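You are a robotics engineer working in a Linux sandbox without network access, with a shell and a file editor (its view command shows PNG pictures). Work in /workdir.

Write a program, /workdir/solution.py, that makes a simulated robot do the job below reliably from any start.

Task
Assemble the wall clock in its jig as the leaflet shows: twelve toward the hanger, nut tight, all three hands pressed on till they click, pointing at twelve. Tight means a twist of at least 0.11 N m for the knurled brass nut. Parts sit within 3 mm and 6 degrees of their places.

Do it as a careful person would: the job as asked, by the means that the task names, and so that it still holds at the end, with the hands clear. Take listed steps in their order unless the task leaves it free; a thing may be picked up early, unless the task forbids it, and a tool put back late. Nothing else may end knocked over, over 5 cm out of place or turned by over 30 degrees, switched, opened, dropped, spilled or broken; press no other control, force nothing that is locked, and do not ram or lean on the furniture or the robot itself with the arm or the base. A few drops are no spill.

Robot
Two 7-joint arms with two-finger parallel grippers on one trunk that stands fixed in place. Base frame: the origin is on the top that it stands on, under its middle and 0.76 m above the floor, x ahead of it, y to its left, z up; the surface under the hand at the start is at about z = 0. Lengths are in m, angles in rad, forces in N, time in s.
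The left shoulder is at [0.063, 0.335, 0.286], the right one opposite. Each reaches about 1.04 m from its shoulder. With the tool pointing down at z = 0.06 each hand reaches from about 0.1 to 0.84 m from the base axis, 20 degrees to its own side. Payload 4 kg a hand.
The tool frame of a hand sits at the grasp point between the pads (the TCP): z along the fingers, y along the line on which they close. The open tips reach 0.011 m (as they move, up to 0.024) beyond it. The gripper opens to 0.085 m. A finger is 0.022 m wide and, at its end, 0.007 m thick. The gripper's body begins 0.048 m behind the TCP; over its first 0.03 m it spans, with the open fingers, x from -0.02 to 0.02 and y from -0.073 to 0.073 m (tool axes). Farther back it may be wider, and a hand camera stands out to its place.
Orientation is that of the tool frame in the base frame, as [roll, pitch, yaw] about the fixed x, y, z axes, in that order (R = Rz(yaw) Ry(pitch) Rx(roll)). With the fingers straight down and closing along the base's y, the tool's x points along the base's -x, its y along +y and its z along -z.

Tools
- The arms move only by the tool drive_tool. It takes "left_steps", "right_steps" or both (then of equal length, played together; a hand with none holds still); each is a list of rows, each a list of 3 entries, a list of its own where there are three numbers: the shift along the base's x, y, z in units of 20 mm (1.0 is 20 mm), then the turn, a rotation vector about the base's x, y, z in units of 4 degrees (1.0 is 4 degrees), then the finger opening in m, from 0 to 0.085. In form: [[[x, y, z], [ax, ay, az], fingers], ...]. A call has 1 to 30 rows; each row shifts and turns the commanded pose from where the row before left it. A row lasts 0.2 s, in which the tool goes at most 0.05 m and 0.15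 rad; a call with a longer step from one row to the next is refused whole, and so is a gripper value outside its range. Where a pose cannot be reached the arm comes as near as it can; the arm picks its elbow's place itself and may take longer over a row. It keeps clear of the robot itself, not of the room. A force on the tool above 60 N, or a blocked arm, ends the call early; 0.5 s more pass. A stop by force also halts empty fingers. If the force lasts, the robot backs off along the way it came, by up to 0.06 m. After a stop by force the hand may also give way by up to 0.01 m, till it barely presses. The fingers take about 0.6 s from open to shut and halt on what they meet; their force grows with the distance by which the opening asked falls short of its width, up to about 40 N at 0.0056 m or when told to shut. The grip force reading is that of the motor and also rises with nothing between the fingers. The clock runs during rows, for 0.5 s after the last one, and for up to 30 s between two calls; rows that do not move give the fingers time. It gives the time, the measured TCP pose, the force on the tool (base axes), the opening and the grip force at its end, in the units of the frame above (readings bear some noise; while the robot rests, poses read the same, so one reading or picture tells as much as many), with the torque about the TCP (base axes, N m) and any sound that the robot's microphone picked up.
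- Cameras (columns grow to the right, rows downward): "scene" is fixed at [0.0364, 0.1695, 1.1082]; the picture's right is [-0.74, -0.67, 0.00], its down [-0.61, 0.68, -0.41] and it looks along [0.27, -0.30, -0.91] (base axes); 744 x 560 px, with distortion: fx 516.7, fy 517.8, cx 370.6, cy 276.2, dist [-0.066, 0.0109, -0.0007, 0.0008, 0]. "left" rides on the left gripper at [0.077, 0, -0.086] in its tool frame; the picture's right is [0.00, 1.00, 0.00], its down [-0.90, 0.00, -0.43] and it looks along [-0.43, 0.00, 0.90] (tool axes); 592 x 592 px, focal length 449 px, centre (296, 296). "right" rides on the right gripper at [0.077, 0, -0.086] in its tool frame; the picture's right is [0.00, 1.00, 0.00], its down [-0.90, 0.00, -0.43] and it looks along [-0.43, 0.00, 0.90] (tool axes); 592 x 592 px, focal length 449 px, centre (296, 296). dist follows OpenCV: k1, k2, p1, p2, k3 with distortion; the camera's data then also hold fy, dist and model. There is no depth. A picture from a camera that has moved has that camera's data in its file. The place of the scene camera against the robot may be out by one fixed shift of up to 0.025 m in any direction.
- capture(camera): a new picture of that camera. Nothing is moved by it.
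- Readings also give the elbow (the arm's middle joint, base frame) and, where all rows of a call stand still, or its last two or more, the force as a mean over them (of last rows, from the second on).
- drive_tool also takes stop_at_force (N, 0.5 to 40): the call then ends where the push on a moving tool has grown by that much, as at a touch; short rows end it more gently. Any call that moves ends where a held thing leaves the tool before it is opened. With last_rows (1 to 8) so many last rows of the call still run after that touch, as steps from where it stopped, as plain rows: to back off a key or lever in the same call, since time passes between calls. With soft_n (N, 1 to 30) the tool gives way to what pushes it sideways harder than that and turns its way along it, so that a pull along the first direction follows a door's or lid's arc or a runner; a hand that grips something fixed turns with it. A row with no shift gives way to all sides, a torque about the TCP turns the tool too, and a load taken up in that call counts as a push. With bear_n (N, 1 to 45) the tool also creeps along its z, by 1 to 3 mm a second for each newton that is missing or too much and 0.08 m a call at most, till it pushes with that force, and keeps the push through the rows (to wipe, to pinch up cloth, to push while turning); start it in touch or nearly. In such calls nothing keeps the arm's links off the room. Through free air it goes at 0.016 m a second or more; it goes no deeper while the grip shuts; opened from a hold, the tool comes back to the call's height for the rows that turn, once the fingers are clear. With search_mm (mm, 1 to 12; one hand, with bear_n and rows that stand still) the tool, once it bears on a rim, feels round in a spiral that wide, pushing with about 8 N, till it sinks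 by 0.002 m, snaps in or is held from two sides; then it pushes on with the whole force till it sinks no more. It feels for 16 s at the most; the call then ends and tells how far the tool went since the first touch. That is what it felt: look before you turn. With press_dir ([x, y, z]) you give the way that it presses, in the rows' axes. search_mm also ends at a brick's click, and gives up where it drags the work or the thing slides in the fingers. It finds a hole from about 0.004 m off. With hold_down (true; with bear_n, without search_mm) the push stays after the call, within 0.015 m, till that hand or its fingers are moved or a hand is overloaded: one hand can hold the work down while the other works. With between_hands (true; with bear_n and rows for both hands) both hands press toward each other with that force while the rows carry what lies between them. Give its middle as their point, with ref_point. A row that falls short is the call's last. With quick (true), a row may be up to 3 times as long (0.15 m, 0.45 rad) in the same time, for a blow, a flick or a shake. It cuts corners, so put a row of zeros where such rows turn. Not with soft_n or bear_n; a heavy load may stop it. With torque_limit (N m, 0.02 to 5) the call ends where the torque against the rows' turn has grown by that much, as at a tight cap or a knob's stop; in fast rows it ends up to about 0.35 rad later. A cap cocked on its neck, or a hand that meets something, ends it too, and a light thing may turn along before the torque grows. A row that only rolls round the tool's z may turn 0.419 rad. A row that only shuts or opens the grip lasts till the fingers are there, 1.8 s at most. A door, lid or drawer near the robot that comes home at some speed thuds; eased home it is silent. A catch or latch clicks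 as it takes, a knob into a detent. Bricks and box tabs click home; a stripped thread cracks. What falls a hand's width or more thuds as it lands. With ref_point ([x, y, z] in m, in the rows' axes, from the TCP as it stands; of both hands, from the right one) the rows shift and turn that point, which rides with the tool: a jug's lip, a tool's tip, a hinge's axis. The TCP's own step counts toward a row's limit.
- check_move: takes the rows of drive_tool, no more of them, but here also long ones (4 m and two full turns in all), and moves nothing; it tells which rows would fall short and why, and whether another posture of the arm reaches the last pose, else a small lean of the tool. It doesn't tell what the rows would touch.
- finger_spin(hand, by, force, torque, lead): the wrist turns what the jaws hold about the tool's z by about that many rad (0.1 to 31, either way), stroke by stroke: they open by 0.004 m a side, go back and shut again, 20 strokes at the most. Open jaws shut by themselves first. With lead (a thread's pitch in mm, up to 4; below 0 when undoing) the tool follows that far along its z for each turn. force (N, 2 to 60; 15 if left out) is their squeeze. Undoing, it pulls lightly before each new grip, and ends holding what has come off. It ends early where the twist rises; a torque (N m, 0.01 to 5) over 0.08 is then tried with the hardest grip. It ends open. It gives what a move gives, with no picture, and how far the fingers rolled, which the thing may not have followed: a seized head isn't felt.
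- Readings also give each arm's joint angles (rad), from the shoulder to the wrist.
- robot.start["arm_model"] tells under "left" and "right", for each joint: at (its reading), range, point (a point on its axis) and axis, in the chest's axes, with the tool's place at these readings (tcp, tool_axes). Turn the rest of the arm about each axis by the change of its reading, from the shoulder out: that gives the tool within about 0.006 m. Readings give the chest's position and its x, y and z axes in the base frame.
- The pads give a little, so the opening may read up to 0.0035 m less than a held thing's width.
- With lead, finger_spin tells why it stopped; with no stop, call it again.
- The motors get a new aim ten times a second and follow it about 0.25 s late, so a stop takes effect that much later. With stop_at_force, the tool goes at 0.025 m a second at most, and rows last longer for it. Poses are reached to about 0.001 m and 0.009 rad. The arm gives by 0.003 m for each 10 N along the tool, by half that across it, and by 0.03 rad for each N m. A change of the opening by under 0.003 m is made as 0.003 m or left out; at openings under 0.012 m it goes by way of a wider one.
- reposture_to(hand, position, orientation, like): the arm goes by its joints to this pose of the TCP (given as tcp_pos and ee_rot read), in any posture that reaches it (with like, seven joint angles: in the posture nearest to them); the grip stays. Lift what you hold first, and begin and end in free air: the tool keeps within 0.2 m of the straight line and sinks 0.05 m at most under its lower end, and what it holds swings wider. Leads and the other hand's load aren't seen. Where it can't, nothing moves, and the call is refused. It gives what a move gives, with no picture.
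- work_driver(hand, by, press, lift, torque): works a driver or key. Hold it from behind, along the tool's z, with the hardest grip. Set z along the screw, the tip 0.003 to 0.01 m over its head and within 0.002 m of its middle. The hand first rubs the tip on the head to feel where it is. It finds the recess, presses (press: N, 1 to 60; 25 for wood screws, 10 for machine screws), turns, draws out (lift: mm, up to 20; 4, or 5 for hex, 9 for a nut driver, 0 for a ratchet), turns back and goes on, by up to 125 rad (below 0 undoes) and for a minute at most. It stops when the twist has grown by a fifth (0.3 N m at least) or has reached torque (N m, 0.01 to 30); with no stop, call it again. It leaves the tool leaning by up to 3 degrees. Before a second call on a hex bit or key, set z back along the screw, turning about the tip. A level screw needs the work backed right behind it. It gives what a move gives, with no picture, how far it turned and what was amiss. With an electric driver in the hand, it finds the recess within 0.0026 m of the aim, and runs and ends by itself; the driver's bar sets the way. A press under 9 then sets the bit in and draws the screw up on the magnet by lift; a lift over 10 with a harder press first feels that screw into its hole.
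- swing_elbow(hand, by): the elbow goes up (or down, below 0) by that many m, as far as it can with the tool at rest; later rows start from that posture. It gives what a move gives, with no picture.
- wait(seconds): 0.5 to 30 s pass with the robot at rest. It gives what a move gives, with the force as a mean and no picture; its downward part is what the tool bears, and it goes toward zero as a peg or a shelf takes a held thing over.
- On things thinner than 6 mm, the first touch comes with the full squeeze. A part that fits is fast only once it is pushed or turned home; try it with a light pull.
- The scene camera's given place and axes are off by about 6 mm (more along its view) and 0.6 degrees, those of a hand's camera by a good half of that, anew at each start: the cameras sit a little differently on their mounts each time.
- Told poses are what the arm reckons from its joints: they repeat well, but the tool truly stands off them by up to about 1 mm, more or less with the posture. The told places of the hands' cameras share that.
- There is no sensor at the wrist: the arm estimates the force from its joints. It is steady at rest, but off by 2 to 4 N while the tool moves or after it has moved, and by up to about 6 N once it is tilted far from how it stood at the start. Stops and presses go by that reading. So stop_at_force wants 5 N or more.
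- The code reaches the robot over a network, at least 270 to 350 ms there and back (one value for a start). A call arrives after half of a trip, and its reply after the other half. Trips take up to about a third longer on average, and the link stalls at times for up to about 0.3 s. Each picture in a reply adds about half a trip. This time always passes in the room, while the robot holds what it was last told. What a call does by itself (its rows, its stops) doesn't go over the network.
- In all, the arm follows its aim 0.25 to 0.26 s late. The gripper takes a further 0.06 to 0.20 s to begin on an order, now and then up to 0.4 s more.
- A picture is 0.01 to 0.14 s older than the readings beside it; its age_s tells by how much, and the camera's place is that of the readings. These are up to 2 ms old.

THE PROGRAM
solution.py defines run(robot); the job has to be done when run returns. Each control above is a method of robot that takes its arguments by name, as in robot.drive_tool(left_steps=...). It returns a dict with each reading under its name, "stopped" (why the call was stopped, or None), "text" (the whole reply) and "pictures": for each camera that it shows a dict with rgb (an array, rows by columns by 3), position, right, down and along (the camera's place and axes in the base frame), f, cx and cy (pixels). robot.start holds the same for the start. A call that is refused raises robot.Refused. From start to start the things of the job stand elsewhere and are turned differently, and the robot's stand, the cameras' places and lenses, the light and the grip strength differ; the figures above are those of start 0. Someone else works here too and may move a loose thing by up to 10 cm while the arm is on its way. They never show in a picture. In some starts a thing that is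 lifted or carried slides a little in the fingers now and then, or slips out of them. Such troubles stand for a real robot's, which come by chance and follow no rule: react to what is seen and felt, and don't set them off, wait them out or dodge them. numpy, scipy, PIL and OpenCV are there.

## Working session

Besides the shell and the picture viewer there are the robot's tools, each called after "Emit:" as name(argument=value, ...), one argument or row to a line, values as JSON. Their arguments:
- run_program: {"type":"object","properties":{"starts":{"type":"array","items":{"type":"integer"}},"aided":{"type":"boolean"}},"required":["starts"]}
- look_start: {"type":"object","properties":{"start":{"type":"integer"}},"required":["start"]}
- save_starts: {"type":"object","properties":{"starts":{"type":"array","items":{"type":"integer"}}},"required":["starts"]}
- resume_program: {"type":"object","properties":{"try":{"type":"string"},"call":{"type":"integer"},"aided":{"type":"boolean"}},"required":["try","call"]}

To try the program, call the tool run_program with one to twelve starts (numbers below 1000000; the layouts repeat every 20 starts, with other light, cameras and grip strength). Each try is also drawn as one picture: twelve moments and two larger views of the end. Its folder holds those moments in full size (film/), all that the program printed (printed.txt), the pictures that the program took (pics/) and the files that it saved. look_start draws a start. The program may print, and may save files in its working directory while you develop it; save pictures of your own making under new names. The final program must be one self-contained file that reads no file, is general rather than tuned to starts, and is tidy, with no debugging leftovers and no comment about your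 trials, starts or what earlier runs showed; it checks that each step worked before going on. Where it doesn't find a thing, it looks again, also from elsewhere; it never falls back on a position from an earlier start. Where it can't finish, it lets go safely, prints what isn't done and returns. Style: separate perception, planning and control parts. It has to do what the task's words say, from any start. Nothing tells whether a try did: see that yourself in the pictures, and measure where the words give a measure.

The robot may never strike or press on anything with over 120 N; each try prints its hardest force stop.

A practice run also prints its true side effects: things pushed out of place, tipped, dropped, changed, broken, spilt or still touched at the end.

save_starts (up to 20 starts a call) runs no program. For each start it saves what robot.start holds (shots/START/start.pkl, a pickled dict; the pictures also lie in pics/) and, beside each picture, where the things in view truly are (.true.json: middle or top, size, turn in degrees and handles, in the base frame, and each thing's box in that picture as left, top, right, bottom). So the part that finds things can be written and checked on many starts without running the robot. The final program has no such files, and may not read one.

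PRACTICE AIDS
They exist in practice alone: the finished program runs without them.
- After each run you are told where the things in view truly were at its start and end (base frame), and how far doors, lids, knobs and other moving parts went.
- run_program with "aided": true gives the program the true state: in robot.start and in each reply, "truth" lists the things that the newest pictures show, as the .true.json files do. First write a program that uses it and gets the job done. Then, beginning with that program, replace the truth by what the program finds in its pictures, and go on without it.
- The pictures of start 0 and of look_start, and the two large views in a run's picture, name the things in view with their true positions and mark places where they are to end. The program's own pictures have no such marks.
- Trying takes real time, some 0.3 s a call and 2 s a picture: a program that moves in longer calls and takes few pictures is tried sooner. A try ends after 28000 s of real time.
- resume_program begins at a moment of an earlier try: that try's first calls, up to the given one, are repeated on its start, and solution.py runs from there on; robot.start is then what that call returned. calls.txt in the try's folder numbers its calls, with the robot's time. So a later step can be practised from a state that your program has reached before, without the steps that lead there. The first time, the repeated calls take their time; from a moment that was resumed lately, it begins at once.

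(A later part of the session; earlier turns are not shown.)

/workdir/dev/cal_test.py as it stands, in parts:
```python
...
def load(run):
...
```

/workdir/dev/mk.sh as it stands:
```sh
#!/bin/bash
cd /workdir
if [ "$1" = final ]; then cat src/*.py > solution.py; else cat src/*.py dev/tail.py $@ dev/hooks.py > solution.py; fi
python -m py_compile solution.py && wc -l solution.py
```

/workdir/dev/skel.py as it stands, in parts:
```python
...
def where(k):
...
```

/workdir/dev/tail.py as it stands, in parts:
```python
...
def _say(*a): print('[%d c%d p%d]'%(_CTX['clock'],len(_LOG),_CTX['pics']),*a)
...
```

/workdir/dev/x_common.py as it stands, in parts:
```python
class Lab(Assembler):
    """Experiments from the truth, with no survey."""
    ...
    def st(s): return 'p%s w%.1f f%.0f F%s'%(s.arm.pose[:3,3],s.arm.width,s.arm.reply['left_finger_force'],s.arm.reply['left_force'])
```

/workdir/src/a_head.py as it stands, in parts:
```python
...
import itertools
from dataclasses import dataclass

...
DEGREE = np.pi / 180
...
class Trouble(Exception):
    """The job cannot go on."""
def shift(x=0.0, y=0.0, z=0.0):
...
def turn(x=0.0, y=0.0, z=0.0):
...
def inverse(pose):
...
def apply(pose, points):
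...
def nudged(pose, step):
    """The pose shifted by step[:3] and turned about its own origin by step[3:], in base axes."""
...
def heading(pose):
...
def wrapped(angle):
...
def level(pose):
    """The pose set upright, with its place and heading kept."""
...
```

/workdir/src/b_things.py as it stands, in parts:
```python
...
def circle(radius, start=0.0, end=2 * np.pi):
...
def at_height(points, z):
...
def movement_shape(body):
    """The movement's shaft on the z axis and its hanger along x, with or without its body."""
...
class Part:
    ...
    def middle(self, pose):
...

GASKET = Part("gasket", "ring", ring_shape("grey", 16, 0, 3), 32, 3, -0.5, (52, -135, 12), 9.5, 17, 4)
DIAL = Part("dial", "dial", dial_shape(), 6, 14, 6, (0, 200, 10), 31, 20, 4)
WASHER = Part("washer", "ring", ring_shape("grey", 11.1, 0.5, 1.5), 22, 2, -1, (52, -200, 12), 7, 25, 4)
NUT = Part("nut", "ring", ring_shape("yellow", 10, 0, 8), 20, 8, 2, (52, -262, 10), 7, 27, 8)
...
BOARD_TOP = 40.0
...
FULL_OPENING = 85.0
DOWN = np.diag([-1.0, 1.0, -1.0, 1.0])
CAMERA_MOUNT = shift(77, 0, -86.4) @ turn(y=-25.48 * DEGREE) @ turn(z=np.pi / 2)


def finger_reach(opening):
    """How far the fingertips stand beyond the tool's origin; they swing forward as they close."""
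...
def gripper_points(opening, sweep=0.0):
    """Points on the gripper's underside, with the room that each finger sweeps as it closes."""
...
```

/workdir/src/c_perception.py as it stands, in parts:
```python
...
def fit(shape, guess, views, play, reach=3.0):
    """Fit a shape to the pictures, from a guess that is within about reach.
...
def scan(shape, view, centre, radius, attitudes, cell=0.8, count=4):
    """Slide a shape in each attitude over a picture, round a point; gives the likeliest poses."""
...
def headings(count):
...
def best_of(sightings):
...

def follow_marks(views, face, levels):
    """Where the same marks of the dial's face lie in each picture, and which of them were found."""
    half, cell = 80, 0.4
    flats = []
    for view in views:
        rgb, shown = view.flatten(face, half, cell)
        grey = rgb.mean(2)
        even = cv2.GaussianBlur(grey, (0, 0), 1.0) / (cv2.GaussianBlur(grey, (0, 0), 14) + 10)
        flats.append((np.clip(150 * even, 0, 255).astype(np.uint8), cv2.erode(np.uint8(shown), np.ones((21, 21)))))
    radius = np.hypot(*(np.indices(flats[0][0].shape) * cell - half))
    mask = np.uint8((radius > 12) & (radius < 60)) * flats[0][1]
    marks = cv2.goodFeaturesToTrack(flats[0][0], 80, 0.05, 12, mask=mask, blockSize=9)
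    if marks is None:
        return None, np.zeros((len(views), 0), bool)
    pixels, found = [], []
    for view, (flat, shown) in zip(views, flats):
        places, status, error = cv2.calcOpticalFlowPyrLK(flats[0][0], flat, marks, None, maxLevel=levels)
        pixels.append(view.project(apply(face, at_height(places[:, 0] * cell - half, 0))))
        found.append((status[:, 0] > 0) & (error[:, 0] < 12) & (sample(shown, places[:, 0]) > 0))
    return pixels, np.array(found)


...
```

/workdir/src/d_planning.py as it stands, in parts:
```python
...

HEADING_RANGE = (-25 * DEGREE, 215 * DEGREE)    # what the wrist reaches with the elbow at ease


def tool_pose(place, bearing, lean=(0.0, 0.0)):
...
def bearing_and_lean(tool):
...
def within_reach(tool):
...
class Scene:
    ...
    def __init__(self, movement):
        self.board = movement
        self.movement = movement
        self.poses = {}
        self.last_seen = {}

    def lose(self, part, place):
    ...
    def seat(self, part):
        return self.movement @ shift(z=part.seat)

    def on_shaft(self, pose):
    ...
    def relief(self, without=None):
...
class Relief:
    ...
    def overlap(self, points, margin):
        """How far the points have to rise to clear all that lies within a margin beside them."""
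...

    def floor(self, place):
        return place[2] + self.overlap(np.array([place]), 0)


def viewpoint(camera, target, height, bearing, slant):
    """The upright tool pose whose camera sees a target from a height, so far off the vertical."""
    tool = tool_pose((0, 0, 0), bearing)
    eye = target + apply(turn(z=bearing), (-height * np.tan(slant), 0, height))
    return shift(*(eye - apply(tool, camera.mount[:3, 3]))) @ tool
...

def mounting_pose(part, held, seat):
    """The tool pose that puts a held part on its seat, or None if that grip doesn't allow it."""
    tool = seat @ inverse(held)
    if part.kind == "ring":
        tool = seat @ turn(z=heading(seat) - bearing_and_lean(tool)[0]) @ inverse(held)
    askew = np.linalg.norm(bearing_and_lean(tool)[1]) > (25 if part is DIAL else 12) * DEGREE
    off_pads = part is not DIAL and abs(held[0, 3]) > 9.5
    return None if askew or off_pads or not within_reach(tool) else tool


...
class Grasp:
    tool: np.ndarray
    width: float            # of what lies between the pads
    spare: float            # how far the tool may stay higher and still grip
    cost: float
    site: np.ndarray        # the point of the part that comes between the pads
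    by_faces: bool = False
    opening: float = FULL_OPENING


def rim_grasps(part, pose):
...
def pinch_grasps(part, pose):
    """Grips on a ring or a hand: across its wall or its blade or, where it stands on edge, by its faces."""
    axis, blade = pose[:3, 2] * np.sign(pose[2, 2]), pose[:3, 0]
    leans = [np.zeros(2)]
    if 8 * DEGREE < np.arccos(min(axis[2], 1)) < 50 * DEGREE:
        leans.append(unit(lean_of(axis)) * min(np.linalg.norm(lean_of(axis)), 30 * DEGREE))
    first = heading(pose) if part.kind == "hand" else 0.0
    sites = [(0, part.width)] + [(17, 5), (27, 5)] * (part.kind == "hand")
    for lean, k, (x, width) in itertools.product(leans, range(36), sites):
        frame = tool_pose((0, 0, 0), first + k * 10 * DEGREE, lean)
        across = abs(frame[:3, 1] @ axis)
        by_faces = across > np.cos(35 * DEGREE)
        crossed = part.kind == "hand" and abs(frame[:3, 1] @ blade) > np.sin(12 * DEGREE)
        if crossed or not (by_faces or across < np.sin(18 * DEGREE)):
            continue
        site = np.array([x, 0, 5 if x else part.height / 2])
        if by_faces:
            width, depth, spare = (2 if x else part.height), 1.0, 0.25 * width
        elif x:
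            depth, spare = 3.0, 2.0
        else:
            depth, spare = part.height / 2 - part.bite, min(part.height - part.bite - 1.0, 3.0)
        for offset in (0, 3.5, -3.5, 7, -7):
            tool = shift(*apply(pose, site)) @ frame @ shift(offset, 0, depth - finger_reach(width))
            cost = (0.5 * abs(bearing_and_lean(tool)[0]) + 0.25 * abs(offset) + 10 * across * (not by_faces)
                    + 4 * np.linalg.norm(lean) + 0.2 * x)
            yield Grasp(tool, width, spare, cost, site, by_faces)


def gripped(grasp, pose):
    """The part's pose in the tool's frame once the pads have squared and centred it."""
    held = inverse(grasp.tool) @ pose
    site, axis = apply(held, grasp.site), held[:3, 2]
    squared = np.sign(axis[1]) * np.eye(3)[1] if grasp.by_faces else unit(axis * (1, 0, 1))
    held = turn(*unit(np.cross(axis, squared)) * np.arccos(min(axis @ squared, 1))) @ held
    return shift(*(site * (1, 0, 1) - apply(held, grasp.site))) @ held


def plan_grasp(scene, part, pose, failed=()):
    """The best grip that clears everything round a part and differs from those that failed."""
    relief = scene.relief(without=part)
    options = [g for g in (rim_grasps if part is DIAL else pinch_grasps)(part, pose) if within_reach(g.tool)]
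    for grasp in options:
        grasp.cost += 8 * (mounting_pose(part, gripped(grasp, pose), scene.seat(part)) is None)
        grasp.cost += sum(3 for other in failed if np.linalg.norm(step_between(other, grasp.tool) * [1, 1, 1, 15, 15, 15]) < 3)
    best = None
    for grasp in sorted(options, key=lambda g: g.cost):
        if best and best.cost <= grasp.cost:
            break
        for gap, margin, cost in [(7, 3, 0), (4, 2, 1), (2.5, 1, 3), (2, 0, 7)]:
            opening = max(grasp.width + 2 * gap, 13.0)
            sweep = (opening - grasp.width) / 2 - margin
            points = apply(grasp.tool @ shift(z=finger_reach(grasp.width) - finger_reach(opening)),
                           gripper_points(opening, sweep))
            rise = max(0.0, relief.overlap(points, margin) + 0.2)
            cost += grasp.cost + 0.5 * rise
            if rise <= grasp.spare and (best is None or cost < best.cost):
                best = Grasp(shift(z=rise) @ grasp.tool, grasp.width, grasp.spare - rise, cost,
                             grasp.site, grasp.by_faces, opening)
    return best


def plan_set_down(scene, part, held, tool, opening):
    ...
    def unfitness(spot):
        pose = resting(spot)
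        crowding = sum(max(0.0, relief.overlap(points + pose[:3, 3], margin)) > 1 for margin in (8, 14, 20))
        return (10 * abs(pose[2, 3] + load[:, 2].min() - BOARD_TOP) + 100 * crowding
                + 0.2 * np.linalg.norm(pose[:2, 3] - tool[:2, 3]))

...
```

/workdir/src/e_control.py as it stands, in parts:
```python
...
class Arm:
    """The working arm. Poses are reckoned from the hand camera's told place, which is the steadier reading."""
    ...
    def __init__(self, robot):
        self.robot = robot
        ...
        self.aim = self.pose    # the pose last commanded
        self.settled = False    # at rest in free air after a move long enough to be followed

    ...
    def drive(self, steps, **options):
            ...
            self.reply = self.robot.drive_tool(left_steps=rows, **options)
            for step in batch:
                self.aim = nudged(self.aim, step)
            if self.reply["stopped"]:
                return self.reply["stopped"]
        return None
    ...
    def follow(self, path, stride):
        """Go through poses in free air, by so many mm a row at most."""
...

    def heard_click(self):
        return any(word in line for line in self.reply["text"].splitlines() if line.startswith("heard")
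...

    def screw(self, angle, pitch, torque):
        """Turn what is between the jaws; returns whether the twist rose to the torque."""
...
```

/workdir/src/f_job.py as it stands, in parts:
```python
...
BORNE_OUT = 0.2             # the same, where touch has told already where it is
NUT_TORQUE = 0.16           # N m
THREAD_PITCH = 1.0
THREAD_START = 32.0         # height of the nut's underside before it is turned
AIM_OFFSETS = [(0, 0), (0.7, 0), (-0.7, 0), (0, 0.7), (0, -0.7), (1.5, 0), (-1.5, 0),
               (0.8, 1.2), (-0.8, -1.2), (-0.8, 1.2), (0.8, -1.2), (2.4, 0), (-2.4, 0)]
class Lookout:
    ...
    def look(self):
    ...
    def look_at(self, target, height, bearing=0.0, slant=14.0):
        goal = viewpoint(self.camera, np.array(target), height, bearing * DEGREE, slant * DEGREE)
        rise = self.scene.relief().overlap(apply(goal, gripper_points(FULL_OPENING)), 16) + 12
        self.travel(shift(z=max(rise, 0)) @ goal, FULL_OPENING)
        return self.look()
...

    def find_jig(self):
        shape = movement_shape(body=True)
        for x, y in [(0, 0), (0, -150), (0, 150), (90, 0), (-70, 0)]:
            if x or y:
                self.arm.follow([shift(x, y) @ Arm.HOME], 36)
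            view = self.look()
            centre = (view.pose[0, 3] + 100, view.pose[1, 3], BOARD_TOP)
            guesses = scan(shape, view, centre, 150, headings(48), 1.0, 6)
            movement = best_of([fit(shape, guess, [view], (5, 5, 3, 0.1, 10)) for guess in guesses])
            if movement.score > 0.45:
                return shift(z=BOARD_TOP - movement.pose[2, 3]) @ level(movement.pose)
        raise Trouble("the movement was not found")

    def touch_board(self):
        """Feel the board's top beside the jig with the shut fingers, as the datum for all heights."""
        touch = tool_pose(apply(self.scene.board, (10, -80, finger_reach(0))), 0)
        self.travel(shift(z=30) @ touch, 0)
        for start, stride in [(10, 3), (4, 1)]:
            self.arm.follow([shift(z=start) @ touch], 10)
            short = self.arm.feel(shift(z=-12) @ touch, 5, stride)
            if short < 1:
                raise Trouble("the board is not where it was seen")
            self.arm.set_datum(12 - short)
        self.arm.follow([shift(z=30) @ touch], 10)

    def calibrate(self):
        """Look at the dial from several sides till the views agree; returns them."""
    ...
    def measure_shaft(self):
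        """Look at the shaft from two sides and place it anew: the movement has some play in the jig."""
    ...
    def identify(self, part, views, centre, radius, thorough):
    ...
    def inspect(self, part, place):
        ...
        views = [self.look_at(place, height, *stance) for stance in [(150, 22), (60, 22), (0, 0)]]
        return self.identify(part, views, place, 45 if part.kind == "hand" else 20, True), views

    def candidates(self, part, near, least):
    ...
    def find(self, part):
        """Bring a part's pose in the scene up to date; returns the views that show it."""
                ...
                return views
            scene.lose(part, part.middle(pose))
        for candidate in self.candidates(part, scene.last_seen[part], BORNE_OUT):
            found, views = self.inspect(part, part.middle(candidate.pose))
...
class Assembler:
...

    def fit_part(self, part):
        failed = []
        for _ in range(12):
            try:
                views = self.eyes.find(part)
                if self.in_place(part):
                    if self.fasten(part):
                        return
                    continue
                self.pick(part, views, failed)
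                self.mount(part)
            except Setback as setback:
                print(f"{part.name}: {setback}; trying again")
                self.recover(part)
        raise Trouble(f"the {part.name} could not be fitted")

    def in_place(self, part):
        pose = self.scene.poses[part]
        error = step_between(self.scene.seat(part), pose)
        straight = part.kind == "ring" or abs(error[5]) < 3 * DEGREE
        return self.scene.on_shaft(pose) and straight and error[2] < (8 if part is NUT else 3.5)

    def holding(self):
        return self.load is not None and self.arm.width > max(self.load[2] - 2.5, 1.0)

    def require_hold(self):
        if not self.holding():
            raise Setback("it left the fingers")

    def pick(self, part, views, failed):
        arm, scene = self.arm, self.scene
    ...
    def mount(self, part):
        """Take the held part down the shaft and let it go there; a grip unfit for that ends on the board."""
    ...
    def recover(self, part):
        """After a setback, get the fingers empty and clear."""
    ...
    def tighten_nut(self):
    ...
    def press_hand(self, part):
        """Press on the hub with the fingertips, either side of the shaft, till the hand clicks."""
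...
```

Emit:
run_program(
  starts=[113],
  aided=true,
)

```text
start 113: the program ran to its end; ended at 176 s after 123 calls; force stops 0; side effects: none; picture: runs/017_start113/film.png
truly, at the start (base frame, m): rubber gasket middle [0.357, -0.105, 0.054], turned -90.0 degrees; berry clock dial middle [0.305, 0.23, 0.057], turned -55.0 degrees; steel washer middle [0.357, -0.17, 0.053], turned -90.0 degrees; knurled brass nut middle [0.357, -0.232, 0.054], turned -90.0 degrees; hour hand middle [0.261, -0.105, 0.057], turned -90.0 degrees; minute hand middle [0.271, -0.169, 0.057], turned -90.0 degrees; second hand middle [0.272, -0.232, 0.058], turned -90.0 degrees; drying box plug middle [0.42, -0.548, 0.16], turned -180.0 degrees; press screw middle [0.72, 0.22, 0.203], turned to 0.0 degrees (shut 0.0, open 1620.0); drying box door middle [0.501, -0.176, 0.127], turned to 0.0 degrees (shut 0.0, open 110.0); leaflet middle [0.63, -0.215, 0.373], turned -90.0 degrees; press ram middle [0.72, 0.2, 0.101], slid to 0.0 (shut 0.0, open 0.036); press plate middle [0.72, 0.2, 0.069], slid to -0.0 (shut 0.0, open 0.014); drying box knob middle [0.494, -0.354, 0.08], turned to -35.0 degrees (shut -35.0, open 35.0); clock movement middle [0.318, 0.03, 0.066], turned -90.0 degrees; clock work board middle [0.305, 0.03, 0.03], turned -90.0 degrees
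truly, at the end (base frame, m): berry clock dial middle [0.305, 0.23, 0.057], turned -55.0 degrees; steel washer middle [0.304, -0.045, 0.041], turned -90.0 degrees; hour hand middle [0.261, -0.105, 0.057], turned -90.0 degrees; minute hand middle [0.271, -0.169, 0.057], turned -90.0 degrees; second hand middle [0.272, -0.232, 0.058], turned -90.0 degrees; clock movement middle [0.318, 0.03, 0.066], turned -90.0 degrees; clock work board middle [0.305, 0.03, 0.03], turned -90.0 degrees; drying box door middle [0.501, -0.176, 0.127], turned to 0.0 degrees (shut 0.0, open 110.0); leaflet middle [0.631, -0.216, 0.373], turned -91.0 degrees
truly, parts that move: press screw turns from 0 (shut) to 1620 (open) degrees: 0 at the start, 0 to 0 on the way, 0 at the end; drying box door turns from 0 (shut) to 110 (open) degrees: 0 at the start, 0 to 0 on the way, 0 at the end; press ram slides from 0 (shut) to 36 (open) mm: 0 at the start, 0 to 0 on the way, 0 at the end; press plate slides from 0 (shut) to 14 (open) mm: -0 at the start, -0 to -0 on the way, -0 at the end; drying box knob turns from -35 (shut) to 35 (open) degrees: -35 at the start, -35 to -35 on the way, -35 at the end
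[13 c6 p1]   feel 5 short 11.7 F [-0.6, 0.0, 1.6]
[16 c8 p1]   feel 5 short 12.1 F [-1.3, 0.9, 0.5]
[23 c12 p1] peg p[ 357.1 -171.    73.1] w22.0 f36 F[-0.6, 0.2, 0.2]
[36 c21 p2]   feel 5 short 6.4 F [0.2, 0.6, 1.5]
[39 c24 p3] A short 6.4 | p[305.4 -57.1  65.7] w19.2 f1 F[-0.7, -0.5, 4.2] | w18.8  TRUE [304. -53.] z40 h0 t0
[49 c31 p4]   feel 5 short 6.5 F [-0.8, 0.6, 1.8]
[52 c34 p5] B short 6.5 | p[304.  -53.2  64. ] w22.0 f36 F[-0.1, 0.5, 2.3] | w22.0  TRUE [304. -52.] z49 h0 t3
[63 c41 p6]   feel 5 short 6.5 F [-1.5, -0.4, 1.5]
[67 c45 p7] C short 6.5 | p[304.6 -54.8  65.5] w20.4 f0 F[-0.7, 1.2, 9.4] | w20.0  TRUE [304. -51.] z40 h0 t0
[78 c52 p8]   feel 5 short 6.6 F [-1.1, 1.1, 0.6]
[83 c56 p9] D short 6.6 | p[303.8 -53.5  65.9] w18.8 f0 F[-1.2, -0.1, 1.7] | w18.8  TRUE [304. -51.] z40 h0 t0
[93 c63 p10]   feel 5 short 6.5 F [-0.6, -0.6, 1.5]
[96 c66 p11] E short 6.5 | p[303.7 -52.1  66.6] w22.0 f17 F[-0.7, -1.0, 1.1] | w22.0  TRUE [304. -50.] z49 h0 t0
[106 c73 p12]   feel 5 short 6.5 F [-1.7, -1.2, 1.4]
[110 c77 p13] F short 6.5 | p[304.8 -52.3  66.4] w22.0 f17 F[-0.6, -0.7, 5.9] | w22.0  TRUE [304. -50.] z49 h-1 t0
[121 c84 p14]   feel 5 short 6.6 F [-0.7, -0.4, 1.7]
[126 c88 p15] G short 6.6 | p[303.3 -53.4  65.8] w20.0 f1 F[-0.8, 0.0, 7.9] | w20.0  TRUE [303. -49.] z40 h-1 t0
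[137 c95 p16]   feel 5 short 6.6 F [-0.3, -0.4, 1.9]
[141 c98 p16]   !! drive_tool stopped in row 4 (left hand): the held thing left the tool; the commanded pose is now the measured one [] [0.3025, -0.046, 0.0721] 0.0192 
[141 c98 p16]     stopped in row 4 (left hand): the held thing left the tool; the commanded pose is now the measured one
[141 c99 p17] H short 6.6 | p[303.3 -49.8  65.6] w17.2 f7 F[-1.5, 1.6, 15.3] | w19.2  TRUE [303. -45.] z40 h0 t0
[152 c106 p18]   feel 5 short 6.4 F [-1.1, -1.4, 2.3]
[155 c109 p19] I short 6.4 | p[311.6 -47.2  65.8] w22.0 f20 F[-1.4, -2.0, 0.7] | w22.0  TRUE [303. -45.] z49 h0 t0
[166 c116 p20]   feel 5 short 6.7 F [-0.4, 1.9, 1.7]
[169 c118 p20]   !! drive_tool stopped in row 4 (left hand): the held thing left the tool; the commanded pose is now the measured one [] [0.3052, -0.0482, 0.0656] 0.0192 
[171 c120 p21] J short 6.7 | p[305.1 -50.2  65.6] w19.2 f0 F[-0.5, -0.4, 4.7] | w18.8  TRUE [304. -45.] z40 h0 t0
[176 c123 p21] end cpu 4
```

```bash
cd /workdir && cat > dev/x2.py <<'E'
def run(robot):
    L=Lab(robot); arm=L.arm; arm.opening=arm.width
    def tell(n):
        L.eyes.look(); _say(n,L.st(),arm.reply['left_torque'],[(k[:6],_TRUTH[k]['yaw'],_TRUTH[k]['tilt']) for k in ('knurled brass nut','berry clock dial','clock movement','steel washer') if k in _TRUTH])
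    tell('start')
    for t in (0.06,0.09,0.11,0.13,0.16,0.2,0.25,0.3,0.4,0.5,0.7):
        arm.screw(1.5,1.0,t); tell(t)
E
dev/mk.sh dev/x_common.py dev/x2.py
```

```text
1483 solution.py
```

Emit:
resume_program(
  try="016_start113",
  call=124,
  aided=true,
)

```text
start 113: the program ran to its end; ended at 578 s after 23 calls; force stops 0; side effects: none; picture: runs/018_start113/film.png
truly, at the start (base frame, m): rubber gasket middle [0.357, -0.105, 0.054], turned -90.0 degrees; berry clock dial middle [0.305, 0.23, 0.057], turned -55.0 degrees; steel washer middle [0.357, -0.17, 0.053], turned -90.0 degrees; knurled brass nut middle [0.357, -0.232, 0.054], turned -90.0 degrees; hour hand middle [0.261, -0.105, 0.057], turned -90.0 degrees; minute hand middle [0.271, -0.169, 0.057], turned -90.0 degrees; second hand middle [0.272, -0.232, 0.058], turned -90.0 degrees; drying box plug middle [0.42, -0.548, 0.16], turned -180.0 degrees; press screw middle [0.72, 0.22, 0.203], turned to 0.0 degrees (shut 0.0, open 1620.0); drying box door middle [0.501, -0.176, 0.127], turned to 0.0 degrees (shut 0.0, open 110.0); leaflet middle [0.63, -0.215, 0.373], turned -90.0 degrees; press ram middle [0.72, 0.2, 0.101], slid to 0.0 (shut 0.0, open 0.036); press plate middle [0.72, 0.2, 0.069], slid to -0.0 (shut 0.0, open 0.014); drying box knob middle [0.494, -0.354, 0.08], turned to -35.0 degrees (shut -35.0, open 35.0); clock movement middle [0.318, 0.03, 0.066], turned -90.0 degrees; clock work board middle [0.305, 0.03, 0.03], turned -90.0 degrees
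truly, at the end (base frame, m): berry clock dial middle [0.305, 0.03, 0.067], turned -94.0 degrees; steel washer middle [0.305, 0.03, 0.066], turned -86.0 degrees; knurled brass nut middle [0.305, 0.03, 0.071], turned -124.0 degrees; hour hand middle [0.261, -0.105, 0.057], turned -90.0 degrees; minute hand middle [0.271, -0.169, 0.057], turned -90.0 degrees; second hand middle [0.271, -0.232, 0.058], turned -90.0 degrees; clock movement middle [0.318, 0.03, 0.066], turned -91.0 degrees; clock work board middle [0.305, 0.03, 0.03], turned -90.0 degrees; leaflet middle [0.63, -0.215, 0.373], turned -90.0 degrees; drying box door middle [0.501, -0.176, 0.127], turned to 0.0 degrees (shut 0.0, open 110.0); mixing cup middle [0.432, 0.408, 0.035], turned -90.0 degrees; drying box knob middle [0.494, -0.354, 0.08], turned to -35.0 degrees (shut -35.0, open 35.0); bead bowl middle [0.55, 0.39, 0.023], turned -90.0 degrees; press ram middle [0.72, 0.2, 0.101], slid to 0.0 (shut 0.0, open 0.036); press plate middle [0.72, 0.2, 0.069], slid to -0.0 (shut 0.0, open 0.014)
truly, parts that move: press screw turns from 0 (shut) to 1620 (open) degrees: 0 at the start, 0 to 0 on the way, 0 at the end; drying box door turns from 0 (shut) to 110 (open) degrees: 0 at the start, 0 to 0 on the way, 0 at the end; press ram slides from 0 (shut) to 36 (open) mm: 0 at the start, 0 to 0 on the way, 0 at the end; press plate slides from 0 (shut) to 14 (open) mm: -0 at the start, -0 to -0 on the way, -0 at the end; drying box knob turns from -35 (shut) to 35 (open) degrees: -35 at the start, -35 to -35 on the way, -35 at the end
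('clock ', -89.0, 0), ('steel ', -81.0, 0)]
[470 c10 p5]   !! finger_spin the twist at the wrist rose to the torque asked for ['fingers rolled: 0.052', 'strokes: 2'] [0.3048, 0.0299, 0.0936] 0.0295 [ 0.2  0.8 -1.1  2.   0.9  0.9  2.4]
[470 c11 p6] 0.16 p[304.7  27.9  93.4] w29.5 f0 F[0.3, 0.9, -0.2] [-0.31, 0.04, 0.07] [('knurle', -112.0, 0), ('berry ', -90.0, 0), ('clock ', -89.0, 0), ('steel ', -81.0, 0)]
[482 c12 p6]   !! finger_spin the twist at the wrist rose to the torque asked for ['fingers rolled: 0.035', 'strokes: 2'] [0.3048, 0.0299, 0.0936] 0.0295 [ 0.2  0.8 -1.1  2.   0.9  1.   2.5]
[482 c13 p7] 0.2 p[304.7  27.9  93.4] w29.5 f0 F[-0.2, -0.2, -0.6] [-0.08, -0.1, 0.09] [('knurle', -116.0, 0), ('berry ', -90.0, 0), ('clock ', -89.0, 0), ('steel ', -81.0, 0)]
[501 c14 p7]   !! finger_spin the twist at the wrist rose to the torque asked for ['fingers rolled: 0.192', 'strokes: 2'] [0.305, 0.0298, 0.0933] 0.0295 [ 0.2  0.9 -1.2  2.   1.   1.1  2.9]
[501 c15 p8] 0.25 p[304.9  27.8  93.1] w29.5 f0 F[-1.0, -1.0, 0.0] [0.02, -0.21, -0.05] [('knurle', -117.0, 0), ('berry ', -90.0, 0), ('clock ', -89.0, 0), ('steel ', -82.0, 0)]
[524 c16 p8]   !! finger_spin the twist at the wrist rose to the torque asked for ['fingers rolled: 0.908', 'strokes: 2'] [0.3052, 0.0298, 0.0936] 0.0308 [ 0.2  0.7 -1.   2.   0.8  0.9  2.1]
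[524 c17 p9] 0.3 p[305.1  27.8  93.4] w30.8 f0 F[-0.4, -0.3, 0.0] [-0.09, -0.15, -0.1] [('knurle', -119.0, 0), ('berry ', -92.0, 0), ('clock ', -90.0, 0), ('steel ', -83.0, 0)]
[539 c18 p9]   !! finger_spin None ['fingers rolled: 1.501', 'strokes: 2'] [0.3047, 0.0301, 0.094] 0.0295 [ 0.2  0.8 -1.1  2.   0.9  0.9  2.4]
[539 c19 p10] 0.4 p[304.6  28.1  93.8] w29.5 f0 F[-0.1, -0.2, 0.3] [-0.22, 0.0, 0.06] [('knurle', -122.0, 0), ('berry ', -93.0, 0), ('clock ', -91.0, 0), ('steel ', -85.0, 0)]
[555 c20 p10]   !! finger_spin None ['fingers rolled: 1.501', 'strokes: 2'] [0.3049, 0.0298, 0.0943] 0.0295 [ 0.2  0.9 -1.2  2.   1.   1.   2.8]
[555 c21 p11] 0.5 p[304.8  27.8  94.1] w29.5 f0 F[0.2, 0.2, -0.2] [-0.17, 0.06, 0.02] [('knurle', -123.0, 0), ('berry ', -94.0, 0), ('clock ', -91.0, 0), ('steel ', -86.0, 0)]
[577 c22 p11]   !! finger_spin None ['fingers rolled: 1.501', 'strokes: 2'] [0.3047, 0.0304, 0.0947] 0.03 [ 0.2  0.8 -1.   2.   0.9  0.9  2.3]
[577 c23 p12] 0.7 p[304.6  28.4  94.5] w30.0 f0 F[-0.9, -0.5, 0.3] [-0.16, -0.11, 0.07] [('knurle', -124.0, 0), ('berry ', -94.0, 0), ('clock ', -91.0, 0), ('steel ', -86.0, 0)]
[577 c23 p12] end cpu 3
```

```bash
cd /workdir; grep -v '!!' runs/018_start113/printed.txt | sed 's/p\[.*F\[[^]]*\]//' | head -7| cut -c1-200;  grep '!!' runs/018_start113/printed.txt | head -4 | cut -c1-170
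```

```text
[0 c1 p1] start  [-0.07, -0.06, 0.03] [('knurle', -84.0, 0), ('berry ', -92.0, 0), ('clock ', -91.0, 0), ('steel ', -83.0, 0)]
[421 c3 p2] 0.06  [-0.29, -0.11, -0.06] [('knurle', -88.0, 0), ('berry ', -90.0, 0), ('clock ', -89.0, 0), ('steel ', -81.0, 0)]
[433 c5 p3] 0.09  [-0.36, -0.27, 0.0] [('knurle', -94.0, 0), ('berry ', -90.0, 0), ('clock ', -89.0, 0), ('steel ', -81.0, 0)]
[445 c7 p4] 0.11  [-0.23, -0.21, 0.07] [('knurle', -100.0, 0), ('berry ', -90.0, 0), ('clock ', -89.0, 0), ('steel ', -81.0, 0)]
[458 c9 p5] 0.13  [-0.13, -0.07, 0.03] [('knurle', -107.0, 0), ('berry ', -90.0, 0), ('clock ', -89.0, 0), ('steel ', -81.0, 0)]
[470 c11 p6] 0.16  [-0.31, 0.04, 0.07] [('knurle', -112.0, 0), ('berry ', -90.0, 0), ('clock ', -89.0, 0), ('steel ', -81.0, 0)]
[482 c13 p7] 0.2  [-0.08, -0.1, 0.09] [('knurle', -116.0, 0), ('berry ', -90.0, 0), ('clock ', -89.0, 0), ('steel ', -81.0, 0)]
[421 c2 p1]   !! finger_spin the twist at the wrist rose to the torque asked for ['fingers rolled: 0.035', 'strokes: 2'] [0.3048, 0.0299, 0.094] 0.0308 [ 0.3  0.7 -0.9  2
[433 c4 p2]   !! finger_spin the twist at the wrist rose to the torque asked for ['fingers rolled: 0.035', 'strokes: 2'] [0.3048, 0.0299, 0.094] 0.0295 [ 0.2  0.7 -1.   2
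[445 c6 p3]   !! finger_spin the twist at the wrist rose to the torque asked for ['fingers rolled: 0.035', 'strokes: 2'] [0.3048, 0.0299, 0.0938] 0.0295 [ 0.2  0.8 -1.   
[458 c8 p4]   !! finger_spin the twist at the wrist rose to the torque asked for ['fingers rolled: 0.035', 'strokes: 2'] [0.3048, 0.03, 0.0937] 0.0295 [ 0.2  0.8 -1.   2.
```

```bash
cd /workdir && python - <<'E'
def sub(s,a,b):
    assert s.count(a)==1,(s.count(a),a); return s.replace(a,b)
p='src/b_things.py'; s=open(p).read()
s=sub(s,'32, 3, -0.5, (52','32, 3, -2, (52'); s=sub(s,'22, 2, -1, (52','22, 2, -2.5, (52')
s=sub(s,'''CAMERA_MOUNT = shift(77, 0, -86.4) @ turn(y=-25.48 * DEGREE) @ turn(z=np.pi / 2)
''','''CAMERA_MOUNT = shift(77, 0, -86.4) @ turn(y=-25.48 * DEGREE) @ turn(z=np.pi / 2)
HAND_HULL = np.array([*itertools.product((-20, 20), (-73, 73), [-60]), *itertools.product([105], (-45, 45), (-70, -110)),
                      *at_height(circle(50)[::4], -150), *at_height(circle(55)[::4], -340)])
''')
open(p,'w').write(s)

p='src/d_planning.py'; s=open(p).read()
s=sub(s,'''        self.poses = {}
        self.last_seen = {}
''','''        self.twelve = 0.0       # the way that the hands are to point, from the hanger
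        self.poses = {}
        self.last_seen = {}
''')
s=sub(s,'''        return self.movement @ shift(z=part.seat)
''','''        return self.movement @ shift(z=part.seat) @ turn(z=self.twelve if part.kind == "hand" else 0)

    def move_all(self, change):
        self.board, self.movement = change @ self.board, change @ self.movement
        self.poses = {part: change @ pose for part, pose in self.poses.items()}

    def intrusion(self, tool):
        """The shift that keeps the hand and the wrist off the furniture beyond the board and off the trunk."""
        hull = apply(tool, HAND_HULL)
        x, y, _ = apply(inverse(self.board), hull).T
        beyond = (x - np.where(y < -270, 140, 175)).max()
        return shift(x=-beyond if beyond > 0 else max(0.0, 80 - hull[:, 0].min()))

    def has_room_for(self, tool):
        return within_reach(tool) and self.intrusion(tool)[0, 3] == 0
''')
s=sub(s,'''    def floor(self, place):
        return place[2] + self.overlap(np.array([place]), 0)
''','''    def floor(self, place):
        return place[2] + self.overlap(np.array([place]), 0)

    def sinkage(self, part, pose):
        """How deep a part at a pose would lie in what is under it; below zero it would float."""
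        skin = part.shape.skin
        return self.overlap(apply(pose, skin[np.hypot(*skin[:, :2].T) > 6]), 0)
''')
s=sub(s,'''def mounting_pose(part, held, seat):
    """The tool pose that puts a held part on its seat, or None if that grip doesn't allow it."""
    tool = seat @ inverse(held)
''','''def mounting_pose(scene, part, held):
    """The tool pose that puts a held part on its seat, or None if that grip doesn't allow it."""
    seat = scene.seat(part)
    tool = seat @ inverse(held)
''')
s=sub(s,'''    askew = np.linalg.norm(bearing_and_lean(tool)[1]) > (25 if part is DIAL else 12) * DEGREE
    off_pads = part is not DIAL and abs(held[0, 3]) > 9.5
    return None if askew or off_pads or not within_reach(tool) else tool
''','''    askew = np.linalg.norm(bearing_and_lean(tool)[1]) > (15 if part.kind == "hand" else 28) * DEGREE
    by_blade = part.kind == "hand" and abs(held[0, 3]) > 11
    return tool if scene.has_room_for(tool) and not askew and not by_blade else None
''')
a=s.index('        if by_faces:\n            width, depth'); b=s.index('def gripped(')
s=s[:a]+'''        holds = [(offset, 0.0) for offset in (0, 3.5, -3.5, 7, -7)]
        if by_faces:
            width, depth, spare = (2 if x else part.height), 1.0, 0.25 * width
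        elif x:
            depth, spare = 3.0, 2.0
        else:
            depth, spare = part.height / 2 - part.bite, part.height - part.bite - 3
            holds += [(-8.5, -CORNER_PITCH), (8.5, CORNER_PITCH)] * (part.height < 4)
        for offset, pitch in holds:
            tool = (shift(*apply(pose, site)) @ frame @ shift(z=depth) @ turn(y=pitch)
                    @ shift(offset, 0, -finger_reach(width)))
            cost = (0.5 * abs(bearing_and_lean(frame)[0]) + 0.25 * abs(offset) + 10 * across * (not by_faces)
                    + 4 * np.linalg.norm(lean) + 0.2 * x)
            yield Grasp(tool, width, spare + 2.8 * (pitch != 0), cost, site, by_faces, graze=0.6 * (pitch != 0))


'''+s[b:]
s=sub(s,'''    by_faces: bool = False
    opening: float = FULL_OPENING
''','''    by_faces: bool = False
    graze: float = 0.0      # how far the fingertips are to reach into what the part lies on
    opening: float = FULL_OPENING
''')
s=sub(s,'''HEADING_RANGE = (-25 * DEGREE, 215 * DEGREE)    # what the wrist reaches with the elbow at ease
''','''HEADING_RANGE = (-25 * DEGREE, 215 * DEGREE)    # what the wrist reaches with the elbow at ease
CORNER_PITCH = 20 * DEGREE                      # level pads ride over a thin ring that lies flat; their corners don't
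''')
s=sub(s,"(part, pose) if within_reach(g.tool)]","(part, pose) if scene.has_room_for(g.tool)]")
s=sub(s,"mounting_pose(part, gripped(grasp, pose), scene.seat(part))","mounting_pose(scene, part, gripped(grasp, pose))")
s=sub(s,"relief.overlap(points, margin) + 0.2)","relief.overlap(points, margin) + 0.2 - grasp.graze)")
s=sub(s,'''                best = Grasp(shift(z=rise) @ grasp.tool, grasp.width, grasp.spare - rise, cost,
                             grasp.site, grasp.by_faces, opening)
''','''                best = replace(grasp, tool=shift(z=rise) @ grasp.tool, spare=grasp.spare - rise,
                               cost=cost, opening=opening)
''')
s=sub(s,'''        return (10 * abs(pose[2, 3] + load[:, 2].min() - BOARD_TOP) + 100 * crowding
''','''        return (10 * abs(pose[2, 3] + load[:, 2].min() - BOARD_TOP) + 100 * crowding + 1e4 * (not scene.has_room_for(pose))
''')
s=sub(s,'''def mounting_pose(''','''def turning_path(scene, tool, angle):
    """Tool poses that turn what the tool holds about the shaft."""
    angles = np.linspace(0, angle, int(abs(angle) / (2 * DEGREE)) + 2)[1:]
    return [scene.movement @ turn(z=a) @ inverse(scene.movement) @ tool for a in angles]


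def mounting_pose(''')
open(p,'w').write(s)
p='src/a_head.py'; s=open(p).read(); s=sub(s,'import dataclass','import dataclass, replace'); open(p,'w').write(s)

p='src/e_control.py'; s=open(p).read()
s=sub(s,'''        self.settled = False    # at''','''        self.clicks = 0         # how many have been heard
        self.settled = False    # at''')
s=sub(s,'''            for step in batch:
                self.aim = nudged(self.aim, step)
''','''            self.clicks += sum(line.startswith("heard") and ("snap" in line or "click" in line)
                               for line in self.reply["text"].splitlines())
            for step in batch:
                self.aim = nudged(self.aim, step)
''')
a=s.index('    def heard_click'); b=s.index('    def screw(')
s=s[:a]+s[b:]
open(p,'w').write(s)

p='src/f_job.py'; s=open(p).read()
s=sub(s,"NUT_TORQUE = 0.16           # N m","NUT_TORQUE = 0.22           # N m: twice what is asked, as the wrist's reading of it is rough")
s=sub(s,"THREAD_START = 32.0         # height of the nut's underside before it is turned\n","")
s=sub(s,'''        rise = self.scene.relief().overlap(apply(goal, gripper_points(FULL_OPENING)), 16) + 12
''','''        goal = self.scene.intrusion(goal) @ goal
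        rise = self.scene.relief().overlap(apply(goal, gripper_points(FULL_OPENING)), 16) + 12
''')
a=s.index('    def find_jig('); b=s.index('    def touch_board(')
s=s[:a]+'''    def find_jig(self):
        for x, y in [(0, 0), (0, -150), (0, 150), (90, 0), (-70, 0)]:
            if x or y:
                self.arm.follow([shift(x, y) @ Arm.HOME], 36)
            view = self.look()
            movement = locate_movement(view, (view.pose[0, 3] + 100, view.pose[1, 3], BOARD_TOP))
            if movement.score > 0.4:
                return shift(z=BOARD_TOP - movement.pose[2, 3]) @ level(movement.pose)
        raise Trouble("the movement was not found")

    def follow_jig(self):
        """Look whether the board has been moved, with all that is on it; returns whether it has."""
        scene = self.scene
        view = self.look_at(apply(scene.movement, (0, 0, 20)), 330)
        before = scene.poses.get(DIAL)
        if before is not None and scene.on_shaft(before):
            found = self.identify(DIAL, [view], before[:3, 3], 110, False)
        else:
            before, found = scene.movement, locate_movement(view, scene.movement[:3, 3])
        if found.score < 0.4 or np.linalg.norm((found.pose - before)[:2, 3]) < 5:
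            return False
        scene.move_all(shift(z=before[2, 3] - found.pose[2, 3]) @ level(found.pose) @ inverse(level(before)))
        self.measure_shaft()
        return True

'''+s[b:]
s=sub(s,'''        return self.identify(part, views, place, 45 if part.kind == "hand" else 20, True), views
''','''        found = self.identify(part, views, place, 45 if part.kind == "hand" else 20, True)
        if not self.scene.on_shaft(found.pose):
            sinkage = self.scene.relief(without=part).sinkage(part, found.pose)
            if abs(sinkage) < 2:
                found.pose = shift(z=sinkage) @ found.pose
            elif abs(sinkage) > 5:
                found.score *= 0.7
        return found, views
''')
s=sub(s,'''            scene.lose(part, part.middle(pose))
        for candidate''','''            if self.follow_jig():
                return self.find(part)
            scene.lose(part, part.middle(pose))
        for candidate''')
a=s.index('    def fit_part('); b=s.index('    def holding(')
s=s[:a]+'''    def fit_part(self, part):
        """Look where the part is and take the next step from there, till it is seen to be fitted."""
        failed, fast = [], part not in (NUT, *HANDS)
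        for _ in range(16):
            try:
                views = self.eyes.find(part)
                height, twist = self.misfit(part)
                if not self.scene.on_shaft(self.scene.poses[part]) or height > part.slack:
                    fast = part not in (NUT, *HANDS)
                    self.pick(part, views, failed)
                    self.mount(part)
                elif abs(twist) > (4 if fast and part in HANDS else 2.5) * DEGREE:
                    self.straighten(part, views, failed)
                elif fast and height < 1.5:
                    return
                elif part is NUT:
                    fast = self.tighten_nut()
                else:
                    fast = self.press_hand(part) if part in HANDS else self.unseat(part)
            except Setback as setback:
                print(f"{part.name}: {setback}; trying again")
                self.recover(part)
        raise Trouble(f"the {part.name} could not be fitted")

    def misfit(self, part):
        """How far a part is above its seat, and how far it is turned from twelve."""
        pose, seat = self.scene.poses[part], self.scene.seat(part)
        return pose[2, 3] - seat[2, 3], 0.0 if part.kind == "ring" else wrapped(heading(pose) - heading(seat))

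'''+s[b:]
open(p,'w').write(s)
p='src/c_perception.py'; s=open(p).read()
s=sub(s,'''def follow_marks(''','''def locate_movement(view, centre):
    shape = movement_shape(body=True)
    guesses = scan(shape, view, centre, 150, headings(48), 1.0, 6)
    return best_of([fit(shape, guess, [view], (5, 5, 3, 0.1, 10)) for guess in guesses])


def follow_marks(''')
open(p,'w').write(s)
E
grep -n "class Assembler" src/f_job.py
```

```text
220:class Assembler:
```

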